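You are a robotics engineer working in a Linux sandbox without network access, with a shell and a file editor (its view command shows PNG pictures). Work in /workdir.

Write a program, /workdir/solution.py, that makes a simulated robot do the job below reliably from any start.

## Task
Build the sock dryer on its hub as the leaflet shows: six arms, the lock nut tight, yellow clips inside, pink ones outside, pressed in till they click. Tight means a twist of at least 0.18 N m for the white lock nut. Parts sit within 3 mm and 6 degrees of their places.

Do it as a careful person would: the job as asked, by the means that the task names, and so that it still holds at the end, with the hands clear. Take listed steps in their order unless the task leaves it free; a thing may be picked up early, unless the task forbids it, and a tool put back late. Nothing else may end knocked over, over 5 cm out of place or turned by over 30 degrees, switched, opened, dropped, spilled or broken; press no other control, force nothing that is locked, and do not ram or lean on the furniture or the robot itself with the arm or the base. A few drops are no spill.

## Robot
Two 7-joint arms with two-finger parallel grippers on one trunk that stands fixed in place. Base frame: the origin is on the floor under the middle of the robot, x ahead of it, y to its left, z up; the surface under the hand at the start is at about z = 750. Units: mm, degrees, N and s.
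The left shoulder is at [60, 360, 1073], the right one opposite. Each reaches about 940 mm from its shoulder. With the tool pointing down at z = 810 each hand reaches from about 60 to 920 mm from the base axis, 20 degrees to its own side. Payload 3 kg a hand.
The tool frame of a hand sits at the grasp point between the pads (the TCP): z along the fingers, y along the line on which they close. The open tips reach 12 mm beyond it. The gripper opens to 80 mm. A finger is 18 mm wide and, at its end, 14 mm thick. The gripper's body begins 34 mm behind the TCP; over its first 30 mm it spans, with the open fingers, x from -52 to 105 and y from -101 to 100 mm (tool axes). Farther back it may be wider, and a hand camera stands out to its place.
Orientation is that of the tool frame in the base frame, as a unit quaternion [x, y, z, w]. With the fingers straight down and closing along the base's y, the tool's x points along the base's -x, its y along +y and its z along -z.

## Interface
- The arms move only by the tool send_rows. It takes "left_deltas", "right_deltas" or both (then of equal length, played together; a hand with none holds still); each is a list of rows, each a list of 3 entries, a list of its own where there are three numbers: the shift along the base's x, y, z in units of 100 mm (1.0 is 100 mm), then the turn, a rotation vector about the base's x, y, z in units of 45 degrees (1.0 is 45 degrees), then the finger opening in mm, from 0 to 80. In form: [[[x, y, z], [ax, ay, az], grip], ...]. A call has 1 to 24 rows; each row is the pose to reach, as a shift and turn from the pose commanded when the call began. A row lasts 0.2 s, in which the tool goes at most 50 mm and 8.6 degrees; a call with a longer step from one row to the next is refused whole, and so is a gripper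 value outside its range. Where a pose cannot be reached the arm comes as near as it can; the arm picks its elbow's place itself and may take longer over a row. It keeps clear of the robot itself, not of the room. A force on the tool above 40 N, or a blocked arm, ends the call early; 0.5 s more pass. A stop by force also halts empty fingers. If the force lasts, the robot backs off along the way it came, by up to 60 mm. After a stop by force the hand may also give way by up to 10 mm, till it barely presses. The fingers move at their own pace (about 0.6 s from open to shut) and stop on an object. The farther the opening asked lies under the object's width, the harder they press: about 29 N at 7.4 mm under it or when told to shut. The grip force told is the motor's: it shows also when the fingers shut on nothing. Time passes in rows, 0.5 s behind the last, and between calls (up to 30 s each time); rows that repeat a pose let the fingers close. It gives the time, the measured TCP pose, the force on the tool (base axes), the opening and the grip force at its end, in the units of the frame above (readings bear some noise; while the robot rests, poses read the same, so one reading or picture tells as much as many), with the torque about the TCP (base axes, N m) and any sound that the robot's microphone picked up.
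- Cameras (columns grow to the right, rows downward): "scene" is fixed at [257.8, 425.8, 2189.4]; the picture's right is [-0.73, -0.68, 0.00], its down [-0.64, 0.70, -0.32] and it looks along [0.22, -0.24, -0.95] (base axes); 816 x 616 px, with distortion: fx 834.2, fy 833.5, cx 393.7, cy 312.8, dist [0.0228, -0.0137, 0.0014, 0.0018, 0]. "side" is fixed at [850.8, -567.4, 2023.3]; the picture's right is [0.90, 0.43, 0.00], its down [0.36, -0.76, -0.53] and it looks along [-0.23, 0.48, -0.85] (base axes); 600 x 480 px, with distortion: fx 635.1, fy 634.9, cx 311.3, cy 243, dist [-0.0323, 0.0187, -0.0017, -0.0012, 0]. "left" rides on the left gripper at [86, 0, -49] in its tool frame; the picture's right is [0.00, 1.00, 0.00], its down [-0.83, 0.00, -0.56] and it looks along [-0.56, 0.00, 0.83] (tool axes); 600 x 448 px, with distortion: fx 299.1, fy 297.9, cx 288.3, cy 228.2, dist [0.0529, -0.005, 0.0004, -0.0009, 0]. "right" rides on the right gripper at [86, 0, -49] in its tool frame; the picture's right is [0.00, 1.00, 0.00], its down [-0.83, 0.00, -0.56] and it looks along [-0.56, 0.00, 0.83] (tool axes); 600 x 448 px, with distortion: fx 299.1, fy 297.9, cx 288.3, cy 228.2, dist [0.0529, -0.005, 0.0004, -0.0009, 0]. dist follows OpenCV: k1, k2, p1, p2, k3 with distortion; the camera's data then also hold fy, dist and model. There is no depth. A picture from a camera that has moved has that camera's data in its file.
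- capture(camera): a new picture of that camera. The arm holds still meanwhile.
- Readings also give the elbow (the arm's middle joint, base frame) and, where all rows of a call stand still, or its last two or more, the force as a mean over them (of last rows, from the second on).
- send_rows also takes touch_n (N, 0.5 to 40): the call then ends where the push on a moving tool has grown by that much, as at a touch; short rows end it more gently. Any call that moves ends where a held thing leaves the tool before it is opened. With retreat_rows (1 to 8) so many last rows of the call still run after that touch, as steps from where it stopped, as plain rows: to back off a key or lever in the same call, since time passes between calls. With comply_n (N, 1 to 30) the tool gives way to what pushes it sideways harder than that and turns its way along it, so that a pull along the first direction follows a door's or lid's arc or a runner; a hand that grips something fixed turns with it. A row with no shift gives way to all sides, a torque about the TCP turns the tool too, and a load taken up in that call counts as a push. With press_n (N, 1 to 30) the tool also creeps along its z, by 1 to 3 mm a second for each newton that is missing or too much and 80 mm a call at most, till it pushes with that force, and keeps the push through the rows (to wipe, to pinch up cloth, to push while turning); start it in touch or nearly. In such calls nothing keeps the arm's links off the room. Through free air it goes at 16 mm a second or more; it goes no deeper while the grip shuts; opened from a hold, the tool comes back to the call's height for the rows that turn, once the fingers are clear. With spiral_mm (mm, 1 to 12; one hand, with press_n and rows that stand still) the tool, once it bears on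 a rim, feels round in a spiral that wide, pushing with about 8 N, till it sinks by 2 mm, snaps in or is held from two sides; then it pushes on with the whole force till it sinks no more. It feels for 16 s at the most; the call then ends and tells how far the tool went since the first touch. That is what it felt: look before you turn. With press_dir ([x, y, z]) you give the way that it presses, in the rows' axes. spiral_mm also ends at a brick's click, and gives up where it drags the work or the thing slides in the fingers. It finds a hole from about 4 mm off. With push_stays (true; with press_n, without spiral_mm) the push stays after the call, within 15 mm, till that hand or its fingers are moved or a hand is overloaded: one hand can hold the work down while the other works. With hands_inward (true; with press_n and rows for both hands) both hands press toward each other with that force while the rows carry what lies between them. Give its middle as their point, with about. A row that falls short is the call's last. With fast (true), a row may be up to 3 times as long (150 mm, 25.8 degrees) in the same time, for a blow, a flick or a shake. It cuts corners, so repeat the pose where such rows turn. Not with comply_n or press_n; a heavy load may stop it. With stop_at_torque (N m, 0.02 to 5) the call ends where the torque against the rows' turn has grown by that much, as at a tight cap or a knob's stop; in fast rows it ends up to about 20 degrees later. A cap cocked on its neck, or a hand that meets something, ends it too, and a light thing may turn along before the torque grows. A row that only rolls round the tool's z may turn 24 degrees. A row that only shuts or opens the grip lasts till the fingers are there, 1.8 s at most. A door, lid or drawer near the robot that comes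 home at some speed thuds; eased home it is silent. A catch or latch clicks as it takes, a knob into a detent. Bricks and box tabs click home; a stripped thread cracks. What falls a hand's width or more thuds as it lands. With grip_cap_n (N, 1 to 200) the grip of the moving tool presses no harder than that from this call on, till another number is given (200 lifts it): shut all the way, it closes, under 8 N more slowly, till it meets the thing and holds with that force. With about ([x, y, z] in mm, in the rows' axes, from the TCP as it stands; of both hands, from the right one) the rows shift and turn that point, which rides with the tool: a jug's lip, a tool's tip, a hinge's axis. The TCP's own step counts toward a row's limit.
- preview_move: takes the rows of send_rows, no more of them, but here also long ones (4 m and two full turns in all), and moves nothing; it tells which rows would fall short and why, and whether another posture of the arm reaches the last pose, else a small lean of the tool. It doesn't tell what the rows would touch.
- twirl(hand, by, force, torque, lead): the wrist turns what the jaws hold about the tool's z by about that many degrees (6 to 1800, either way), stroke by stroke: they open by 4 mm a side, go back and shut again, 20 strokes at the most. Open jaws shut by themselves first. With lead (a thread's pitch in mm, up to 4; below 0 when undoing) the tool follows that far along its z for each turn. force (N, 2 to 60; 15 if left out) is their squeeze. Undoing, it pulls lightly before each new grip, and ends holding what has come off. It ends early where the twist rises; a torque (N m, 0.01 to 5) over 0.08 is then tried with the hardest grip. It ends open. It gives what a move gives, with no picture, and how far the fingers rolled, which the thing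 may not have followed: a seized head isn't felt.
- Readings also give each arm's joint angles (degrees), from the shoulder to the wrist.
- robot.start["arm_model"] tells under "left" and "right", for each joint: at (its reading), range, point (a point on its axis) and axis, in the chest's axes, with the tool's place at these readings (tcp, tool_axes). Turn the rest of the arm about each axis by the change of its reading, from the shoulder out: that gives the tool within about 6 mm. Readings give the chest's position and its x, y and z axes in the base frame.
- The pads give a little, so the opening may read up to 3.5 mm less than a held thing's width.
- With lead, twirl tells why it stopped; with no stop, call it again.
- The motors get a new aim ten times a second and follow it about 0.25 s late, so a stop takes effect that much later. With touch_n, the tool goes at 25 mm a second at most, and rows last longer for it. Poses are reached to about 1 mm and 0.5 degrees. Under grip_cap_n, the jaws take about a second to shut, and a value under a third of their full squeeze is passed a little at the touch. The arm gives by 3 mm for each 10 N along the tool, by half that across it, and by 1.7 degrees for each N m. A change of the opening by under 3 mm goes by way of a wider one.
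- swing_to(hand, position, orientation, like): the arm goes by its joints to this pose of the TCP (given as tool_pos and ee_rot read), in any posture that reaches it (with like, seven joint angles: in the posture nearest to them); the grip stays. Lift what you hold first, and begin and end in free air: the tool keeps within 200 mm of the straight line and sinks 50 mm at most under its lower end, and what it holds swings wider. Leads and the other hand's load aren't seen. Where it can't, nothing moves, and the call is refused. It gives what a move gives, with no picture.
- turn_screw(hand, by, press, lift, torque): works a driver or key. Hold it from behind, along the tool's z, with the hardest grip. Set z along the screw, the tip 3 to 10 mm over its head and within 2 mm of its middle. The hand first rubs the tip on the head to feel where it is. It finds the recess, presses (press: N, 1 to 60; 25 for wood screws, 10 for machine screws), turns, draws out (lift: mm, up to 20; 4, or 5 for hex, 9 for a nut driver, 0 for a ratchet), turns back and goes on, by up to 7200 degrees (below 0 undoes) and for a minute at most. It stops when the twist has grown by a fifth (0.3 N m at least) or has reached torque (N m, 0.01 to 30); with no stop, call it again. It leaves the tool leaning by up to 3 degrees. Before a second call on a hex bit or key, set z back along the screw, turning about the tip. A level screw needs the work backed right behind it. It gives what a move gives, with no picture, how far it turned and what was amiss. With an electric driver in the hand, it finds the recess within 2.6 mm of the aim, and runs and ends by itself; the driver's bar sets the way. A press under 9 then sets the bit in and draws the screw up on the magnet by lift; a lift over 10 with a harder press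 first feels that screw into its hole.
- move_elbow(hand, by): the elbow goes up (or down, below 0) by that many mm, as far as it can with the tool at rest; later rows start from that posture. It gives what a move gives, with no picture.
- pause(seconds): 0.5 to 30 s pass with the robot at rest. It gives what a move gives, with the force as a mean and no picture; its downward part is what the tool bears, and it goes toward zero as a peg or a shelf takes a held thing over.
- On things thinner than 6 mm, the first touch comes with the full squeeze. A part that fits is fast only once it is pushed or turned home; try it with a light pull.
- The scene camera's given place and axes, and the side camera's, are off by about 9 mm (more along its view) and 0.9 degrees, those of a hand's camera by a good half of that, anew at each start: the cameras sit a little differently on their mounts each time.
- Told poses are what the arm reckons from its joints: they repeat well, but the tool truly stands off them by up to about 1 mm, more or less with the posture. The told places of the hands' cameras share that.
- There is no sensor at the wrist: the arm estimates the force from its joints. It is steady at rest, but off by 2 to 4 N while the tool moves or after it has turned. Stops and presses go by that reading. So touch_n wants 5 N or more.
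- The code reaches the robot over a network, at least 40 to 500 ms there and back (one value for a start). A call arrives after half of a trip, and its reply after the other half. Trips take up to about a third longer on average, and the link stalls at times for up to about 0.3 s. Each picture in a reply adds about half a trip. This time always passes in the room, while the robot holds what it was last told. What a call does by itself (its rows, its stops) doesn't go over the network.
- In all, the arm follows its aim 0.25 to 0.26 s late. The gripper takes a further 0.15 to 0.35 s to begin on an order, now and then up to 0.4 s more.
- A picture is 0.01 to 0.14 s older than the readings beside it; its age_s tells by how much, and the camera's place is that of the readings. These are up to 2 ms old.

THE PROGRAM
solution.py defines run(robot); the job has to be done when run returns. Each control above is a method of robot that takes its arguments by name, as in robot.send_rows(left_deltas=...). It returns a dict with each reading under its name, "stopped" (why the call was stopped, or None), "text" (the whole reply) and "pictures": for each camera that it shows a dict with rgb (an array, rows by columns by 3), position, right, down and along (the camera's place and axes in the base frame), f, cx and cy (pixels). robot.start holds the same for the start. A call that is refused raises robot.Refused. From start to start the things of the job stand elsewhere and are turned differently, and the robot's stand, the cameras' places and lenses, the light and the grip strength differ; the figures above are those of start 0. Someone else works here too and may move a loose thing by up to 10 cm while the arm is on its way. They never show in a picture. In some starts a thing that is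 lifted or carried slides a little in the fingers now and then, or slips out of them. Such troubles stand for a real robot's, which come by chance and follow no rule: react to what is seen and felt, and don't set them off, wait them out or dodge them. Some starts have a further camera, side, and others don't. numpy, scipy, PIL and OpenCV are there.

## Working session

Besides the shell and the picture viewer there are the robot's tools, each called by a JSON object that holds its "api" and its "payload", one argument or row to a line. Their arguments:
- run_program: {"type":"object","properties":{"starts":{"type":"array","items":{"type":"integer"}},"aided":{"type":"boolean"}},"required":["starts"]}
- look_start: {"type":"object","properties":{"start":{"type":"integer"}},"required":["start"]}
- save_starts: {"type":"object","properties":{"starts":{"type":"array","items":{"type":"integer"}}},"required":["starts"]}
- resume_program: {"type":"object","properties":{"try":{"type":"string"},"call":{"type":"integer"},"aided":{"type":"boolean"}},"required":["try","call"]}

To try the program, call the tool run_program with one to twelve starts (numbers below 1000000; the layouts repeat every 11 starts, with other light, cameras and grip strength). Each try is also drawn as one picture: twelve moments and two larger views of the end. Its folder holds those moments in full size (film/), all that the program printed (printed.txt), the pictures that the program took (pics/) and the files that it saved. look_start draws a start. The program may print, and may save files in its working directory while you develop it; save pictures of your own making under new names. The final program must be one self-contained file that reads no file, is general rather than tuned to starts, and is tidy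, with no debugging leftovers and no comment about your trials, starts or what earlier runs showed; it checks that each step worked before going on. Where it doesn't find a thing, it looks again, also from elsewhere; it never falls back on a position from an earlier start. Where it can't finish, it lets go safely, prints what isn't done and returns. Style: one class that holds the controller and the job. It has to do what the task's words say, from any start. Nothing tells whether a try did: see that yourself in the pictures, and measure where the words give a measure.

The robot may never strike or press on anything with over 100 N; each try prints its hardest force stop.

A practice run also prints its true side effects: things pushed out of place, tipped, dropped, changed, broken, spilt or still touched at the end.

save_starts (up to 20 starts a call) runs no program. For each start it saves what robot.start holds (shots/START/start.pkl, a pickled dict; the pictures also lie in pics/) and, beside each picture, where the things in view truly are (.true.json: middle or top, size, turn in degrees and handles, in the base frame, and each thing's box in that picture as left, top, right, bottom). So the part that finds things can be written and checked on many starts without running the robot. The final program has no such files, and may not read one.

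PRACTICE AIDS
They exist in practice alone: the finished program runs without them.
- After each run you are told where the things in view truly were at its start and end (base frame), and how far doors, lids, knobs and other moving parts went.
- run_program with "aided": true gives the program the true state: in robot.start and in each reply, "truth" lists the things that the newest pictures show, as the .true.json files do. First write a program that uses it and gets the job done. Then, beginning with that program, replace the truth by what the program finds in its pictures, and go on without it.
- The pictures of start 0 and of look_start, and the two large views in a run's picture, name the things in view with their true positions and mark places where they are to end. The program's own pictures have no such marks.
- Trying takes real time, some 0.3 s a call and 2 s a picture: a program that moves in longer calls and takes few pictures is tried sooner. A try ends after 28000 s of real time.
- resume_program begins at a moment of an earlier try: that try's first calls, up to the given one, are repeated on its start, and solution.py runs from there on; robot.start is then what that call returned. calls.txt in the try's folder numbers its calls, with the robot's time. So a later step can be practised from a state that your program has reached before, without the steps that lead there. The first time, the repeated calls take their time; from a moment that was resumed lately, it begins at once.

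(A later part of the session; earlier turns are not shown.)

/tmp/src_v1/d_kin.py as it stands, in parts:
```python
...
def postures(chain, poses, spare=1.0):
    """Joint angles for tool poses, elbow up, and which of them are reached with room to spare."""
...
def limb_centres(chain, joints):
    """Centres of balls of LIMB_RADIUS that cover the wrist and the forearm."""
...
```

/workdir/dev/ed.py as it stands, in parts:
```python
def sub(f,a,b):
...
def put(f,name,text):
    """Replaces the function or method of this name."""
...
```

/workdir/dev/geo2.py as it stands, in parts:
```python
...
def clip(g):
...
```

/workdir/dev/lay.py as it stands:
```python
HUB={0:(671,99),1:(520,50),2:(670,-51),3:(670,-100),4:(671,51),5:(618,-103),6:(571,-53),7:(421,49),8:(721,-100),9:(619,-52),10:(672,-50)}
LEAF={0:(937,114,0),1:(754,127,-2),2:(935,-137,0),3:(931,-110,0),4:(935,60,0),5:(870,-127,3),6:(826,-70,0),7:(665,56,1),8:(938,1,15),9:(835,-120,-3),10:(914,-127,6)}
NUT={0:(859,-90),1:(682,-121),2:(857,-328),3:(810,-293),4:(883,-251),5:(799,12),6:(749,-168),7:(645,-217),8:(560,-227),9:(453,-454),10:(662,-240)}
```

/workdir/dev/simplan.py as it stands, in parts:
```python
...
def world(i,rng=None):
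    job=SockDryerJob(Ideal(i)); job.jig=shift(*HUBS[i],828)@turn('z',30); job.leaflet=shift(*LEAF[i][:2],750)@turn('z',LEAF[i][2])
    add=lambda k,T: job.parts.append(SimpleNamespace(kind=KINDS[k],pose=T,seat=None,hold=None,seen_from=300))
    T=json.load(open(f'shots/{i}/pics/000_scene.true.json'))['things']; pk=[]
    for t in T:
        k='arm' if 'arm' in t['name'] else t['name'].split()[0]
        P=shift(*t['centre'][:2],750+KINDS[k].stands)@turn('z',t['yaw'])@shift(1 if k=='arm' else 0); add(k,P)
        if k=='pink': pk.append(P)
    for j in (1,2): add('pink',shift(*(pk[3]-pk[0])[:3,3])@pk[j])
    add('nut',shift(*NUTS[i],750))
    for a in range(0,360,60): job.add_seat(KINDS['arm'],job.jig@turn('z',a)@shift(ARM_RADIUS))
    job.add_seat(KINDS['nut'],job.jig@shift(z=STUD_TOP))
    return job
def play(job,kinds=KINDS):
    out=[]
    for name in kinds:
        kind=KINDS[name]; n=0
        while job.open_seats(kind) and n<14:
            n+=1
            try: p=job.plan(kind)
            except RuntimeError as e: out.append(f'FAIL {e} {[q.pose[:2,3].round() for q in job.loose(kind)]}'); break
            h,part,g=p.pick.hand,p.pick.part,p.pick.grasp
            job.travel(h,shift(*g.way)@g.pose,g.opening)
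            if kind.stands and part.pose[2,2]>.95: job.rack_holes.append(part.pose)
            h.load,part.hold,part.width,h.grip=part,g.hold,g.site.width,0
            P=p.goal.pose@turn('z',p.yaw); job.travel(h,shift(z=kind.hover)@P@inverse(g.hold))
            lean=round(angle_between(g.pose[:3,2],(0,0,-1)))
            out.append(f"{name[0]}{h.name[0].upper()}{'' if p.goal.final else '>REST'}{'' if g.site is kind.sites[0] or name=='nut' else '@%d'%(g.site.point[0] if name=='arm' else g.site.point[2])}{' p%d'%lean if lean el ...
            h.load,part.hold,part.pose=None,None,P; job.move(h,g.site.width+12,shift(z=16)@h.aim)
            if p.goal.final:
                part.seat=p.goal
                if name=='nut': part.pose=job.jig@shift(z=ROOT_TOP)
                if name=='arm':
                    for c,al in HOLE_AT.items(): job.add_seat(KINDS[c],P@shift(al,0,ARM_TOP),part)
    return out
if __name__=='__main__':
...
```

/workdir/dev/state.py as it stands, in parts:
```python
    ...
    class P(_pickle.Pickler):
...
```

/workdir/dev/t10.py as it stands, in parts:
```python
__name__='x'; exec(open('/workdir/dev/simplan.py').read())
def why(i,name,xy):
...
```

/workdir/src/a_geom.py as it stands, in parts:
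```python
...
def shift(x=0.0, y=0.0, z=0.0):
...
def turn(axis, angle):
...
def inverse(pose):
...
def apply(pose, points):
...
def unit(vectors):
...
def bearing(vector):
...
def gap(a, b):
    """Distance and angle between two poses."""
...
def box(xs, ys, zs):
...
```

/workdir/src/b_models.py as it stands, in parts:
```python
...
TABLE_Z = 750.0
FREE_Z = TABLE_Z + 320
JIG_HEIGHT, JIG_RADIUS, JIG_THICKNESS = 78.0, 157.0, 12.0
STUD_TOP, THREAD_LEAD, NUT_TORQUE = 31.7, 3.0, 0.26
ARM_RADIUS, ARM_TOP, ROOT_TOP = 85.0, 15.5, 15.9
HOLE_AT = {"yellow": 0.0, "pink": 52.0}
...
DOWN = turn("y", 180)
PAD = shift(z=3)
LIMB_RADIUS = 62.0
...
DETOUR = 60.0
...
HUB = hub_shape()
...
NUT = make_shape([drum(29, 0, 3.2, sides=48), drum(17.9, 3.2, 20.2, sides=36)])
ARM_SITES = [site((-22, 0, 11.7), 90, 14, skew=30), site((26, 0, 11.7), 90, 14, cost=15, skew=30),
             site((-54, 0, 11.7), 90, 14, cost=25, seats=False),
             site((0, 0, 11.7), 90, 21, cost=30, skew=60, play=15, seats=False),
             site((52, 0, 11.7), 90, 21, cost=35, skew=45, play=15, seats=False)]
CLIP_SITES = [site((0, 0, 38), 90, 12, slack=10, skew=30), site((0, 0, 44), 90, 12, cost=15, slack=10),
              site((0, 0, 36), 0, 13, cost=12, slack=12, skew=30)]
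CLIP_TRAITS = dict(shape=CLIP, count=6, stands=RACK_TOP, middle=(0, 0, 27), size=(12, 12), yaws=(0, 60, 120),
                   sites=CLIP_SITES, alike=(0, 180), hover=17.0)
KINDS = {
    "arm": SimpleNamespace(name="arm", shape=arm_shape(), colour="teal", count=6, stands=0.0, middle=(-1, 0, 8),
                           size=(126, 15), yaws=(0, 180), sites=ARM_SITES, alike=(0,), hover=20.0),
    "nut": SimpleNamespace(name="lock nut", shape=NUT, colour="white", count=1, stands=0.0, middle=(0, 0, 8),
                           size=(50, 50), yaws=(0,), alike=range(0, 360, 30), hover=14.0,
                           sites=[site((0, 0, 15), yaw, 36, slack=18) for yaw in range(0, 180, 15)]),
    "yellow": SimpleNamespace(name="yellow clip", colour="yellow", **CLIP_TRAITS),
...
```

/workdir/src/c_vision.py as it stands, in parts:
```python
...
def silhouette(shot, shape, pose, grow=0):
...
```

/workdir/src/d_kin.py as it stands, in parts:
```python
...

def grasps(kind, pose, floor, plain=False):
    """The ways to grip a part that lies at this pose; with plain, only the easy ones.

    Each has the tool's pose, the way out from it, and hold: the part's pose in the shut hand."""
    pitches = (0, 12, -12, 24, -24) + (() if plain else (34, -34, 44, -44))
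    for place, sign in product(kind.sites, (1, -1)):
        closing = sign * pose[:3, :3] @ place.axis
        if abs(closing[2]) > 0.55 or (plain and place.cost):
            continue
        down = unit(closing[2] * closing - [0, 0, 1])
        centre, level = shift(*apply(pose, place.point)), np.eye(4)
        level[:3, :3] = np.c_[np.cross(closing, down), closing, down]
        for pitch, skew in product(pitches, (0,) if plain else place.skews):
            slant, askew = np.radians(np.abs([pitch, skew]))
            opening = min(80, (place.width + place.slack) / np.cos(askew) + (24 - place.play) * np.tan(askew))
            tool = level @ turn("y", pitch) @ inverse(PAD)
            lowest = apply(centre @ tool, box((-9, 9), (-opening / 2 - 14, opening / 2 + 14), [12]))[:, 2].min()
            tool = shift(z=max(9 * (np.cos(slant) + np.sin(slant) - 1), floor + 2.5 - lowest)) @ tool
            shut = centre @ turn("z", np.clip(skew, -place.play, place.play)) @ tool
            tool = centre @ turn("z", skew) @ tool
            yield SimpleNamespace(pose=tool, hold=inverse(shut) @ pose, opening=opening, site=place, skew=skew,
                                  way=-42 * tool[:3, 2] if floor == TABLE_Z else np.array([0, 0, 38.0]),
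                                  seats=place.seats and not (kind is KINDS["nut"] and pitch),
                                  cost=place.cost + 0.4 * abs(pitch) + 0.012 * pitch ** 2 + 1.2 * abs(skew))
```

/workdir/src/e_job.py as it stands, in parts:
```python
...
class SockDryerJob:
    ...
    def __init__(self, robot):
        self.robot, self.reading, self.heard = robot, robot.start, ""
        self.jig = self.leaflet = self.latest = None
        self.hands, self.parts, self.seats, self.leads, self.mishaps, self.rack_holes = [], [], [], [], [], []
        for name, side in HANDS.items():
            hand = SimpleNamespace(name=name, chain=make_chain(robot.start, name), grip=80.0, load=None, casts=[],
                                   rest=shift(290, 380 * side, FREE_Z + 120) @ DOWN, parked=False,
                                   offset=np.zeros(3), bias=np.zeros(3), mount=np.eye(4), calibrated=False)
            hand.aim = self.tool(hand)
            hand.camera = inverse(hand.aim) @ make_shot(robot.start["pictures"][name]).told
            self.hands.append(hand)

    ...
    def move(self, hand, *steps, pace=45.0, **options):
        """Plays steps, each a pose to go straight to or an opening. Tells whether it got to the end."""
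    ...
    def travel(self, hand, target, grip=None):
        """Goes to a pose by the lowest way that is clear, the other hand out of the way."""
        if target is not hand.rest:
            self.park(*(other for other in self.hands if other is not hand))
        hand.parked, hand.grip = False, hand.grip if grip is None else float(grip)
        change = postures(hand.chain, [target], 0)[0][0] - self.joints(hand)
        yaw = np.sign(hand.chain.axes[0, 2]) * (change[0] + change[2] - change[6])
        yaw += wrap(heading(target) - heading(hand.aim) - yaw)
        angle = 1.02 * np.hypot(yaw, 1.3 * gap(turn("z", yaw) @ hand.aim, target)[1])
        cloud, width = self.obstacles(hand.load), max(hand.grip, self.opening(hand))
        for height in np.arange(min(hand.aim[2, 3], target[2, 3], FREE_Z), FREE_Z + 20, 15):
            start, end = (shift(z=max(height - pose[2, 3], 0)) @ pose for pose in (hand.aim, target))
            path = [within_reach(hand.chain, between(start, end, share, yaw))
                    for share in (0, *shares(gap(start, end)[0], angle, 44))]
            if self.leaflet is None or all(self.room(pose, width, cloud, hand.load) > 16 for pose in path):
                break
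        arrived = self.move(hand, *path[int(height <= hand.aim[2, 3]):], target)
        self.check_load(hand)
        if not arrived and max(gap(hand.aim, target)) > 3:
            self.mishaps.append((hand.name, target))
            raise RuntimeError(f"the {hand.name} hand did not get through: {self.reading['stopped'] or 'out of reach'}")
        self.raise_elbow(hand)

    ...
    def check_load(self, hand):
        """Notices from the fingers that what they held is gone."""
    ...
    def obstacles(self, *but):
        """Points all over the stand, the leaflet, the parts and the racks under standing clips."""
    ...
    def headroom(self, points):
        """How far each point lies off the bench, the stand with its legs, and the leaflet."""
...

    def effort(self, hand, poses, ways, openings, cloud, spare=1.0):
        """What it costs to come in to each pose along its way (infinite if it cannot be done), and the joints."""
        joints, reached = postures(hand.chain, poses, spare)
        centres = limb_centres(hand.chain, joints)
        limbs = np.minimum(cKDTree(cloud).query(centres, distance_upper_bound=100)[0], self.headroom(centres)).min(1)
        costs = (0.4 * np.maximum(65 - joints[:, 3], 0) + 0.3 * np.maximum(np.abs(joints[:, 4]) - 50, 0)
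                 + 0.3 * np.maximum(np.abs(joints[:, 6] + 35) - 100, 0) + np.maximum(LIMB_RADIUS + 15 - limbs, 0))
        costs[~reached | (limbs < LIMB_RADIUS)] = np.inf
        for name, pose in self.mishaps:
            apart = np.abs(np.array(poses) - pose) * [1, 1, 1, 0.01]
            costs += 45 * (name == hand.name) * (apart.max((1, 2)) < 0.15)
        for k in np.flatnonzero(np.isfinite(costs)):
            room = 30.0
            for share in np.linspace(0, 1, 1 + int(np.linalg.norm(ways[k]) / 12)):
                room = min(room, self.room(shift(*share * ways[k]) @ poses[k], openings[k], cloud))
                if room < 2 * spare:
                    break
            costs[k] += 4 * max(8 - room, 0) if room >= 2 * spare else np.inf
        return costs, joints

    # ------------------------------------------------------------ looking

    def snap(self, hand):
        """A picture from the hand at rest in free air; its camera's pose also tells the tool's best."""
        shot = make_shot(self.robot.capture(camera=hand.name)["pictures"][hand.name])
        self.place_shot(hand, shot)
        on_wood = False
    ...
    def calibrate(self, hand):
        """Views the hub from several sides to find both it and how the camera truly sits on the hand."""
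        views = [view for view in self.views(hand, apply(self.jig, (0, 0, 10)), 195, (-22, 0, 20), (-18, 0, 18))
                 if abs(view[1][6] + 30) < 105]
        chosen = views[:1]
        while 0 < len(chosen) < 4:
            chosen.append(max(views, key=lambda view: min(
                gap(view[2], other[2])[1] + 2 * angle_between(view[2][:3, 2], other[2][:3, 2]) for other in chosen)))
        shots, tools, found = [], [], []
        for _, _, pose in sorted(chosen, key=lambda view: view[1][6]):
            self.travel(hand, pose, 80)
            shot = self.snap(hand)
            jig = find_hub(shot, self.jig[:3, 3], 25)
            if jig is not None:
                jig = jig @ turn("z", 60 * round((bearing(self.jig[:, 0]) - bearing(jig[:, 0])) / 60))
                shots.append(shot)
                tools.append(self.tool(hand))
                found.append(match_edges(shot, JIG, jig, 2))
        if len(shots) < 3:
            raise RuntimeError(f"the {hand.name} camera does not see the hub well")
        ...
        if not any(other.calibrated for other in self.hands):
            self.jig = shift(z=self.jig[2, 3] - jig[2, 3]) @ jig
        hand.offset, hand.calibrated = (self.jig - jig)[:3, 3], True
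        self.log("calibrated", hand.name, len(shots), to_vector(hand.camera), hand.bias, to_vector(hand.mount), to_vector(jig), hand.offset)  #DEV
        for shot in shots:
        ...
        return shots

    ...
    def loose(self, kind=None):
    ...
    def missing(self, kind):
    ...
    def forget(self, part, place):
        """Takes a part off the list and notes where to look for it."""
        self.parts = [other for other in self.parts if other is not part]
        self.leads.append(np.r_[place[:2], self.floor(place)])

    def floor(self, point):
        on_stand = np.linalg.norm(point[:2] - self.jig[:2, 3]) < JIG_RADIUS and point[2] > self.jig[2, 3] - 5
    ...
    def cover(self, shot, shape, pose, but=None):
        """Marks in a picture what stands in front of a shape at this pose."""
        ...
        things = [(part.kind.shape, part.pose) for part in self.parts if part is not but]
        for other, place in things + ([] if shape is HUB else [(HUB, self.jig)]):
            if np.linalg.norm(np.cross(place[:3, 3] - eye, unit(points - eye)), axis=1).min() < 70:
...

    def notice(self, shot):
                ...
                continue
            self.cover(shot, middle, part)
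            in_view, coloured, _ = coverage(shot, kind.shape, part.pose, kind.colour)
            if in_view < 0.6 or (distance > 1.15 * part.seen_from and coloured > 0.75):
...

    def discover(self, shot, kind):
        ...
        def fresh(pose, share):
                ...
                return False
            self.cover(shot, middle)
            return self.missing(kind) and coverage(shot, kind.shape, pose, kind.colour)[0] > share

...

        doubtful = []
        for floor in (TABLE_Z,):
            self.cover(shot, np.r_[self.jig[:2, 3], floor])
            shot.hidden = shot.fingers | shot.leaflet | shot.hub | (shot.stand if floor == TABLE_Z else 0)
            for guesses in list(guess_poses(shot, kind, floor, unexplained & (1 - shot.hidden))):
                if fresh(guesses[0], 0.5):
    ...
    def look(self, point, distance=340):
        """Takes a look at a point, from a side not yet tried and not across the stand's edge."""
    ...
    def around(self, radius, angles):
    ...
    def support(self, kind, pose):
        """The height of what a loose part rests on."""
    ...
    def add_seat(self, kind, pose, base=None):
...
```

```bash
cd /workdir && python3 - <<'E'
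exec(open('dev/ed.py').read())
sub('b','''CLIP_SITES = [site((0, 0, 38), 90, 12, slack=10, skew=30), site((0, 0, 44), 90, 12, cost=15, slack=10),
              site((0, 0, 36), 0, 13, cost=12, slack=12, skew=30)]''','''CLIP_SITES = [site((0, 0, 38 + higher), yaw, width, cost + 3 * higher, slack=10) for higher in (0, 5)
              for yaw, width, cost in ((90, 12, 0), (0, 13, 15), (43, 17.5, 35), (137, 17.5, 35))]''')
sub('b','STUD_TOP, THREAD_LEAD, NUT_TORQUE = 31.7, 3.0, 0.26\nARM_RADIUS, ARM_TOP, ROOT_TOP = 85.0, 15.5, 15.9',
 'STUD_TOP, THREAD_LEAD, NUT_TORQUE = 31.7, 2.5, 0.34\nARM_RADIUS, PIN_RADIUS, ARM_TOP, ROOT_TOP = 85.0, 29.0, 15.5, 15.9\nNUT_DRAG = 1.0  # how far the nut swings the arms about their pins as it is screwed down')
sub('b','site((-54, 0, 11.7), 90, 14, cost=25, seats=False)','site((-50, 0, 11.7), 90, 14, cost=25, skew=60, seats=False)')
sub('b','site((-22, 0, 11.7), 90, 14, skew=30)','site((-24, 0, 11.7), 90, 14, skew=45)')
put('d','grasps','''
def grasps(kind, pose, floor, plain=False):
    """The ways to grip a part that lies at this pose; with plain, only the easy ones.

    Each has the tool's pose, the way out from it, and hold: the part's pose in the shut hand."""
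    pitches = (0, 12, -12, 24, -24) + (() if plain else (34, -34, 44, -44))
    for place, sign in product(kind.sites, (1, -1)):
        closing = sign * pose[:3, :3] @ place.axis
        if abs(closing[2]) > 0.55 or (plain and place.cost):
            continue
        down = unit(closing[2] * closing - [0, 0, 1])
        centre, level = shift(*apply(pose, place.point)), np.eye(4)
        level[:3, :3] = np.c_[np.cross(closing, down), closing, down]
        twists = [(0, 0)] if plain else [(skew, 0) for skew in place.skews] + [(0, roll) for roll in place.rolls]
        for pitch, (skew, roll) in product(pitches, twists):
            slant, askew = np.radians(np.abs([pitch, skew]))
            opening = min(80, (place.width + place.slack) / np.cos(askew) + (24 - place.play) * np.tan(askew))
            square = level @ turn("y", pitch) @ inverse(PAD)
            tool = level @ turn("x", roll) @ inverse(level) @ square
            lowest = apply(centre @ tool, box((-9, 9), (-opening / 2 - 14, opening / 2 + 14), [12]))[:, 2].min()
            raised = centre @ shift(z=max(9 * (np.cos(slant) + np.sin(slant) - 1), floor + place.over - lowest))
            shut = raised @ turn("z", np.clip(skew, -place.play, place.play)) @ square
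            tool = raised @ turn("z", skew) @ tool
            yield SimpleNamespace(pose=tool, hold=inverse(shut) @ pose, opening=opening, site=place, skew=skew,
                                  way=-40 * tool[:3, 2],
                                  seats=place.seats and not roll and not (kind is KINDS["nut"] and pitch),
                                  cost=place.cost + 0.4 * abs(pitch) + 0.012 * pitch ** 2 + 1.2 * abs(skew)
                                  + 4 * abs(roll))
''')
put('b','site','''
def site(point, yaw, width, cost=0, slack=16, skew=0, play=0, rolls=(), over=2.5, seats=True):
    """A place to grip a part, the fingers closing along yaw from slack more than its width.

    The hand may come in askew by up to skew, or rolled; shutting it then turns the part, all but the play.
    The fingertips stay over what the part lies on. seats tells whether it can be mounted from this grip."""
    return SimpleNamespace(point=point, axis=turn("z", yaw)[:3, 0], width=width, cost=cost, slack=slack,
                           skews=range(-skew, skew + 1, 15), play=play, rolls=rolls, over=over, seats=seats)
''')
sub('b','sites=[site((0, 0, 15), yaw, 36, slack=18) for yaw in range(0, 180, 15)]),','sites=NUT_SITES),')
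sub('b','CLIP_TRAITS =','NUT_SITES = [site((0, 0, 15), yaw, 36, slack=18, rolls=(-8, 8), over=3.5) for yaw in range(0, 180, 15)]\nCLIP_TRAITS =')

sub('e','''        self.jig = self.leaflet = self.latest = None
        self.hands, self.parts, self.seats, self.leads, self.mishaps, self.rack_holes = [], [], [], [], [], []
''','''        self.jig = self.hub = self.leaflet = self.latest = None
        self.hands, self.parts, self.leads, self.mishaps, self.rack_holes = [], [], [], [], []
        self.seats = make_seats()
''')
sub('e','rest=shift(290, 380 * side, FREE_Z + 120) @ DOWN, parked=False,','rest=shift(270, 460 * side, FREE_Z + 160) @ DOWN, parked=False,')
open('src/b_models.py','a').write('''

def make_seats():
    """The places of the parts in the leaflet's order, each relative to the hub or to the arm on another seat."""
    def seat(name, local, base=None):
        return SimpleNamespace(kind=KINDS[name], local=local, base=base, part=None, final=True, cost=0.0)

    arms = [seat("arm", turn("z", angle) @ shift(ARM_RADIUS)) for angle in range(0, 360, 60)]
    clips = [seat(name, shift(along, 0, ARM_TOP), arm) for name, along in HOLE_AT.items() for arm in arms]
    return arms + [seat("nut", shift(z=STUD_TOP))] + clips


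def swung(pose, angle):
    """An arm's pose, turned about its pin."""
    return pose @ shift(PIN_RADIUS - ARM_RADIUS) @ turn("z", angle) @ shift(ARM_RADIUS - PIN_RADIUS)
''')
sub('e','''        arrived = self.move(hand, *path[int(height <= hand.aim[2, 3]):], target)
        self.check_load(hand)
        if not arrived and max(gap(hand.aim, target)) > 3:
            self.mishaps.append((hand.name, target))
            raise RuntimeError(f"the {hand.name} hand did not get through: {self.reading['stopped'] or 'out of reach'}")
''','''        path = [hand.aim] + path[int(height <= hand.aim[2, 3]):] + [target]
        arrived = self.move(hand, *path[1:])
        self.check_load(hand)
        if not arrived and max(gap(hand.aim, target)) > 3:
            reason = self.reading["stopped"] or "out of reach"
            self.mishaps.append((hand.name, target))
            passed = path[:max(1, np.argmin([sum(gap(hand.aim, pose)) for pose in path]))]
            self.move(hand, *passed[:-4:-1])
            raise RuntimeError(f"the {hand.name} hand did not get through: {reason}")
''')
put('e','effort','''
    def effort(self, hand, poses, ways, openings, cloud, spare=1.0):
        """What it costs to come in to each pose along its way (infinite if it cannot be done), and the joints."""
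        joints, reached = postures(hand.chain, poses, spare)
        centres = limb_centres(hand.chain, joints)
        limbs = np.minimum(cKDTree(cloud).query(centres, distance_upper_bound=100)[0], self.headroom(centres)).min(1)
        other = self.hands[hand is self.hands[0]]
        ends = np.concatenate([centres[:, :1], np.array(poses)[:, None, :3, 3]], 1)
        apart = np.min([np.linalg.norm((ends - point)[..., :2], axis=2).min(1)
                        for point in (other.rest[:3, 3], other.chain.points[0])], 0)
        costs = (0.4 * np.maximum(65 - joints[:, 3], 0) + 0.3 * np.maximum(np.abs(joints[:, 4]) - 50, 0)
                 + 0.3 * np.maximum(np.abs(joints[:, 6] + 35) - 100, 0) + np.maximum(LIMB_RADIUS + 15 - limbs, 0)
                 + 0.2 * np.maximum(400 - apart, 0))
        costs[~reached | (limbs < LIMB_RADIUS) | (apart < 310)] = np.inf
        for name, pose in self.mishaps:
            unlike = np.abs(np.array(poses) - pose) * [1, 1, 1, 0.01]
            costs += 45 * (name == hand.name) * (unlike.max((1, 2)) < 0.15)
        for k in np.flatnonzero(np.isfinite(costs)):
            offsets = list(np.linspace(np.zeros(3), ways[k], 1 + int(np.linalg.norm(ways[k]) / 12)))
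            offsets += [ways[k] + (0, 0, up) for up in (18, 36, 54) if poses[k][2, 3] + up < self.jig[2, 3] + 20]
            room = 30.0
            while offsets and room >= 2 * spare:
                room = min(room, self.room(shift(*offsets.pop(0)) @ poses[k], openings[k], cloud))
            costs[k] += 4 * max(8 - room, 0) if room >= 2 * spare else np.inf
        return costs, joints
''')
sub('e','for other, place in things + ([] if shape is HUB else [(HUB, self.jig)]):','for other, place in things + ([] if shape is HUB else [(HUB, self.hub)]):')
sub('e','''            self.jig = shift(z=self.jig[2, 3] - jig[2, 3]) @ jig
''','''            self.jig = self.hub = shift(z=self.jig[2, 3] - jig[2, 3]) @ jig
''')
sub('e','''        self.parts = [other for other in self.parts if other is not part]
        self.leads''','''        self.parts = [other for other in self.parts if other is not part]
        if part.seat:
            part.seat.part = None
        self.leads''')
sub('e','''            self.cover(shot, middle, part)
            in_view, coloured''','''            self.cover(shot, kind.shape, part.pose, part)
            in_view, coloured''')
sub('e','''            self.cover(shot, middle)
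            return self.missing''','''            self.cover(shot, kind.shape, pose)
            return self.missing''')
sub('e','''        for floor in (TABLE_Z,):
            self.cover(shot, np.r_[self.jig[:2, 3], floor])
            shot.hidden = shot.fingers | shot.leaflet | shot.hub | (shot.stand if floor == TABLE_Z else 0)
''','''        for floor, elsewhere in ((TABLE_Z, shot.stand | shot.leaflet), (self.jig[2, 3], 1 - shot.stand))[:2 - bool(kind.stands)]:
            shot.hidden = shot.fingers | silhouette(shot, HUB, self.hub, 2) | elsewhere
''')
put('e','search','''
    def search(self, kinds, everywhere):
        """Looks about till every part of these kinds is known: where one was lost, then all round the stand."""
        def places():
            while self.leads:
                lead = self.leads.pop()
                self.leads = [other for other in self.leads if np.linalg.norm(other - lead) > 80]
                yield lead
            if everywhere:
                yield from self.around(270, (-155, -110, -65, -20, 20, 65, 110, 155))
                yield self.jig[:3, 3]
                yield from self.around(470, (125, 95, 65, -65, -95, -125))

        for place in places():
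            if not any(self.missing(kind) for kind in kinds):
                break
            self.log("look", place.round(), [self.missing(kind) for kind in KINDS.values()])  #DEV
            self.look(place)
''')
put('e','picks','''
    def way_out(self, kind, grasp):
        """The shift that takes a gripped part up, and out from under the stand's edge."""
        points = apply(shift(*grasp.way) @ grasp.pose @ grasp.hold, kind.shape.cloud) - self.jig[:3, 3]
        inmost = points[np.linalg.norm(points[:, :2], axis=1).argmin(), :2]
        short = max(JIG_RADIUS + 8 - np.linalg.norm(inmost), 0) * (grasp.pose[2, 3] < self.jig[2, 3])
        return grasp.way + np.r_[unit(inmost) * short, 0]

    def picks(self, part, seating, plain=False, spare=1.0):
        """The grasps of a part that a hand can make, each with its hand and cost, the cheapest first."""
        options = [grasp for grasp in grasps(part.kind, part.pose, self.support(part.kind, part.pose), plain)
                   if grasp.seats or not seating]
        others = self.obstacles(part)
        cloud, picks = np.vstack([others, apply(part.pose, part.kind.shape.cloud)]), []
        for hand in self.hands if options else []:
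            poses, ways, openings = zip(*[(each.pose, each.way, each.opening) for each in options])
            for cost, angles, grasp in zip(*self.effort(hand, poses, ways, openings, cloud, spare), options):
                if np.isfinite(cost):
                    out, load = self.way_out(part.kind, grasp), SimpleNamespace(kind=part.kind, hold=grasp.hold)
                    lifts = [(0, 0, 6)] * bool(grasp.skew) + [out] * bool(np.any(out != grasp.way))
                    if all(self.room(shift(*lift) @ grasp.pose, grasp.site.width, others, load) > 2 for lift in lifts):
                        picks.append(SimpleNamespace(hand=hand, part=part, grasp=grasp, wrist=angles[6], out=out,
                                                     cost=cost + grasp.cost + 8 * hand.parked))
        return sorted(picks, key=lambda pick: pick.cost)
''')
put('e','carries','''
    def carries(self, picks, goals, spare=1.0):
        """Every way to bring a part from one of its picks to one of the goals, the cheapest first."""
        plans, cloud = [], self.obstacles(*(pick.part for pick in picks))
        for hand in self.hands:
            options, index, poses, openings, spots = [], {}, [], [], []
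            for pick, goal in product([pick for pick in picks if pick.hand is hand], goals):
                for yaw in goal.kind.alike:
                    pose = goal.pose @ turn("z", yaw) @ inverse(pick.grasp.hold)
                    if pose[2, 2] < -0.6:
                        number = index.setdefault(tuple((pose * [25, 25, 25, 0.5]).round().ravel()), len(poses))
                        options.append((pick, goal, yaw, number))
                        if number == len(poses):
                            poses.append(pose)
                            openings.append(pick.grasp.site.width + 12)
                            spots.append(goal.pose[:3, 3])
            if poses:
                ways = np.tile([0, 0, 30.0], (len(poses), 1))
                costs, joints = self.effort(hand, poses, ways, openings, cloud, spare)
                eyes = (shift(z=goals[0].kind.hover) @ poses @ hand.camera)[:, :3, 3]
                sight = cKDTree(cloud).query(np.linspace(spots, eyes, 24)[8:], distance_upper_bound=9)[0].min(0)
                costs += 25 * (sight < 5)
                plans += [SimpleNamespace(pick=pick, goal=goal, yaw=yaw, effort=costs[number] + pick.grasp.cost,
                                          cost=pick.cost + costs[number] + goal.cost
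                                          + 0.03 * abs(joints[number, 6] - pick.wrist))
                          for pick, goal, yaw, number in options if np.isfinite(costs[number])]
        return sorted(plans, key=lambda plan: plan.cost)
''')
put('e','plan','''
    def plan(self, kind, spare=1.0):
        """The next part of a kind to move: straight to a seat, the hardest seat first, or else to a rest."""
        parts, seats = self.loose(kind), self.open_seats(kind)
        table = []
        for part in parts:
            direct = self.carries(self.picks(part, True, True, spare), seats, spare)
            if not direct or direct[0].cost > DETOUR / 2:
                direct = self.carries(self.picks(part, True, False, spare)[:40], seats, spare) or direct
            table.append([next((plan for plan in direct if plan.goal is seat), None) for seat in seats])
        pairs = zip(*linear_sum_assignment([[plan.cost if plan else 400 for plan in row] for row in table]))
        plans = [table[row][column] for row, column in pairs if table[row][column]]
        easy = [plan for plan in plans if plan.cost < 1.5 * DETOUR]
        if easy:
            return min(easy, key=lambda plan: plan.cost - 2 * plan.effort)
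        rests = list(self.rests(kind, seats))
        for part in parts:
            plans += self.carries(self.picks(part, False, False, spare)[:30], rests, spare)[:1]
        if plans:
            return min(plans, key=lambda plan: plan.cost)
        if spare == 1:
            return self.plan(kind, 0.3)
        raise RuntimeError(f"no {kind.name} can be brought to its place")
''')
put('e','open_seats','''
    def seat_pose(self, seat):
        pose = (seat.base.part.pose if seat.base else self.hub) @ seat.local
        return swung(pose, -NUT_DRAG) if seat.kind is KINDS["arm"] else pose

    def open_seats(self, kind):
        seats = [seat for seat in self.seats if seat.kind is kind and not seat.part]
        for seat in seats:
            seat.pose = self.seat_pose(seat)
        return seats
''')
put('e','add_seat','')
s=open('dev/simplan.py').read()
s=s.replace("job.jig=shift","job.jig=job.hub=shift")
s=s.replace("""    for a in range(0,360,60): job.add_seat(KINDS['arm'],job.jig@turn('z',a)@shift(ARM_RADIUS))
    job.add_seat(KINDS['nut'],job.jig@shift(z=STUD_TOP))
""","").replace("""                if name=='arm':
                    for c,al in HOLE_AT.items(): job.add_seat(KINDS[c],P@shift(al,0,ARM_TOP),part)
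""","").replace("part.seat=p.goal","part.seat=p.goal; p.goal.part=part")
s=s.replace("'@%d'%(g.site.point[0] if name=='arm' else g.site.point[2])","'@%d'%(g.site.point[0] if name=='arm' else g.site.point[2])+('' if name=='arm' else '/%d'%bearing(g.site.axis))")
s=s.replace("            P=p.goal.pose@","            job.move(h,shift(*p.pick.out)@g.pose); P=p.goal.pose@")
open('dev/simplan.py','w').write(s)
E
(python3 dev/simplan.py 0 3 5 7 1 9 & python3 dev/simplan.py 10 2 4 6 8; wait)
```

```text
10 22s rows 841 aR@26 p12 s-15 50 | aL s15 29 | aL p24 25 | aL p12 7 | aL 1 | aL 0 | nR>REST p44 153 | nR 21 | yR@38/0 p12 35 | yR@38/0 28 | yR p12 19 | yR p12 19 | yR 14 | yR 15 | pR p12 39 | pR p12 28 | pR p12 19 | pR 14 | pR 14 | pR 17
0 31s rows 862 aL s-30 47 | aL 0 | aL 1 | aL 2 | aL 4 | aL>REST@-50 p44 175 | aL p12 14 | nR>REST p24 136 | nR 21 | yR p12 27 | yR p12 22 | yR p12 19 | yR p12 20 | yR 15 | yL 21 | pR@38/43 57 | pR@38/0 p12 51 | pR p12 19 | pL p24 46 | pL p12 25 | pR 23
3 21s rows 746 aL p12 9 | aL 3 | aL 1 | aL 2 | aL p24 38 | aR 13 | nR 21 | yR@38/0 31 | yR p12 20 | yR p12 20 | yR p12 19 | yR 12 | yR p12 28 | pR p12 42 | pR p12 19 | pR p12 20 | pR p12 20 | pR 14 | pR 15
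5 26s rows 654 aL s30 42 | aL 4 | aL 0 | aL 1 | aL 1 | aL 1 | nL>REST p8 146 | nL 21 | yR p12 27 | yR 13 | yR p12 29 | yR 19 | yR 13 | yR 14 | pR@38/0 29 | pR@38/0 30 | pR p12 20 | pR@38/0 32 | pR p12 19 | pR 15Traceback (most recent call last):
  File "/workdir/dev/simplan.py", line 55, in <module>
    t=time.time(); job=world(i); out=play(job); print(i,'%.0fs'%(time.time()-t),'rows',job.robot.rows,' | '.join(out),flush=True)
                                     ~~~~^^^^^
  File "/workdir/dev/simplan.py", line 37, in play
    while job.open_seats(kind) and n<14:
          ~~~~~~~~~~~~~~^^^^^^
  File "/workdir/src/e_job.py", line 503, in open_seats
    seat.pose = self.seat_pose(seat)
                ~~~~~~~~~~~~~~^^^^^^
  File "/workdir/src/e_job.py", line 497, in seat_pose
    pose = (seat.base.part.pose if seat.base else self.hub) @ seat.local
            ^^^^^^^^^^^^^^^^^^^
AttributeError: 'NoneType' object has no attribute 'pose'
Traceback (most recent call last):
  File "/workdir/dev/simplan.py", line 55, in <module>
    t=time.time(); job=world(i); out=play(job); print(i,'%.0fs'%(time.time()-t),'rows',job.robot.rows,' | '.join(out),flush=True)
                                     ~~~~^^^^^
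  File "/workdir/dev/simplan.py", line 37, in play
    while job.open_seats(kind) and n<14:
          ~~~~~~~~~~~~~~^^^^^^
  File "/workdir/src/e_job.py", line 503, in open_seats
    seat.pose = self.seat_pose(seat)
                ~~~~~~~~~~~~~~^^^^^^
  File "/workdir/src/e_job.py", line 497, in seat_pose
    pose = (seat.base.part.pose if seat.base else self.hub) @ seat.local
            ^^^^^^^^^^^^^^^^^^^
AttributeError: 'NoneType' object has no attribute 'pose'
```

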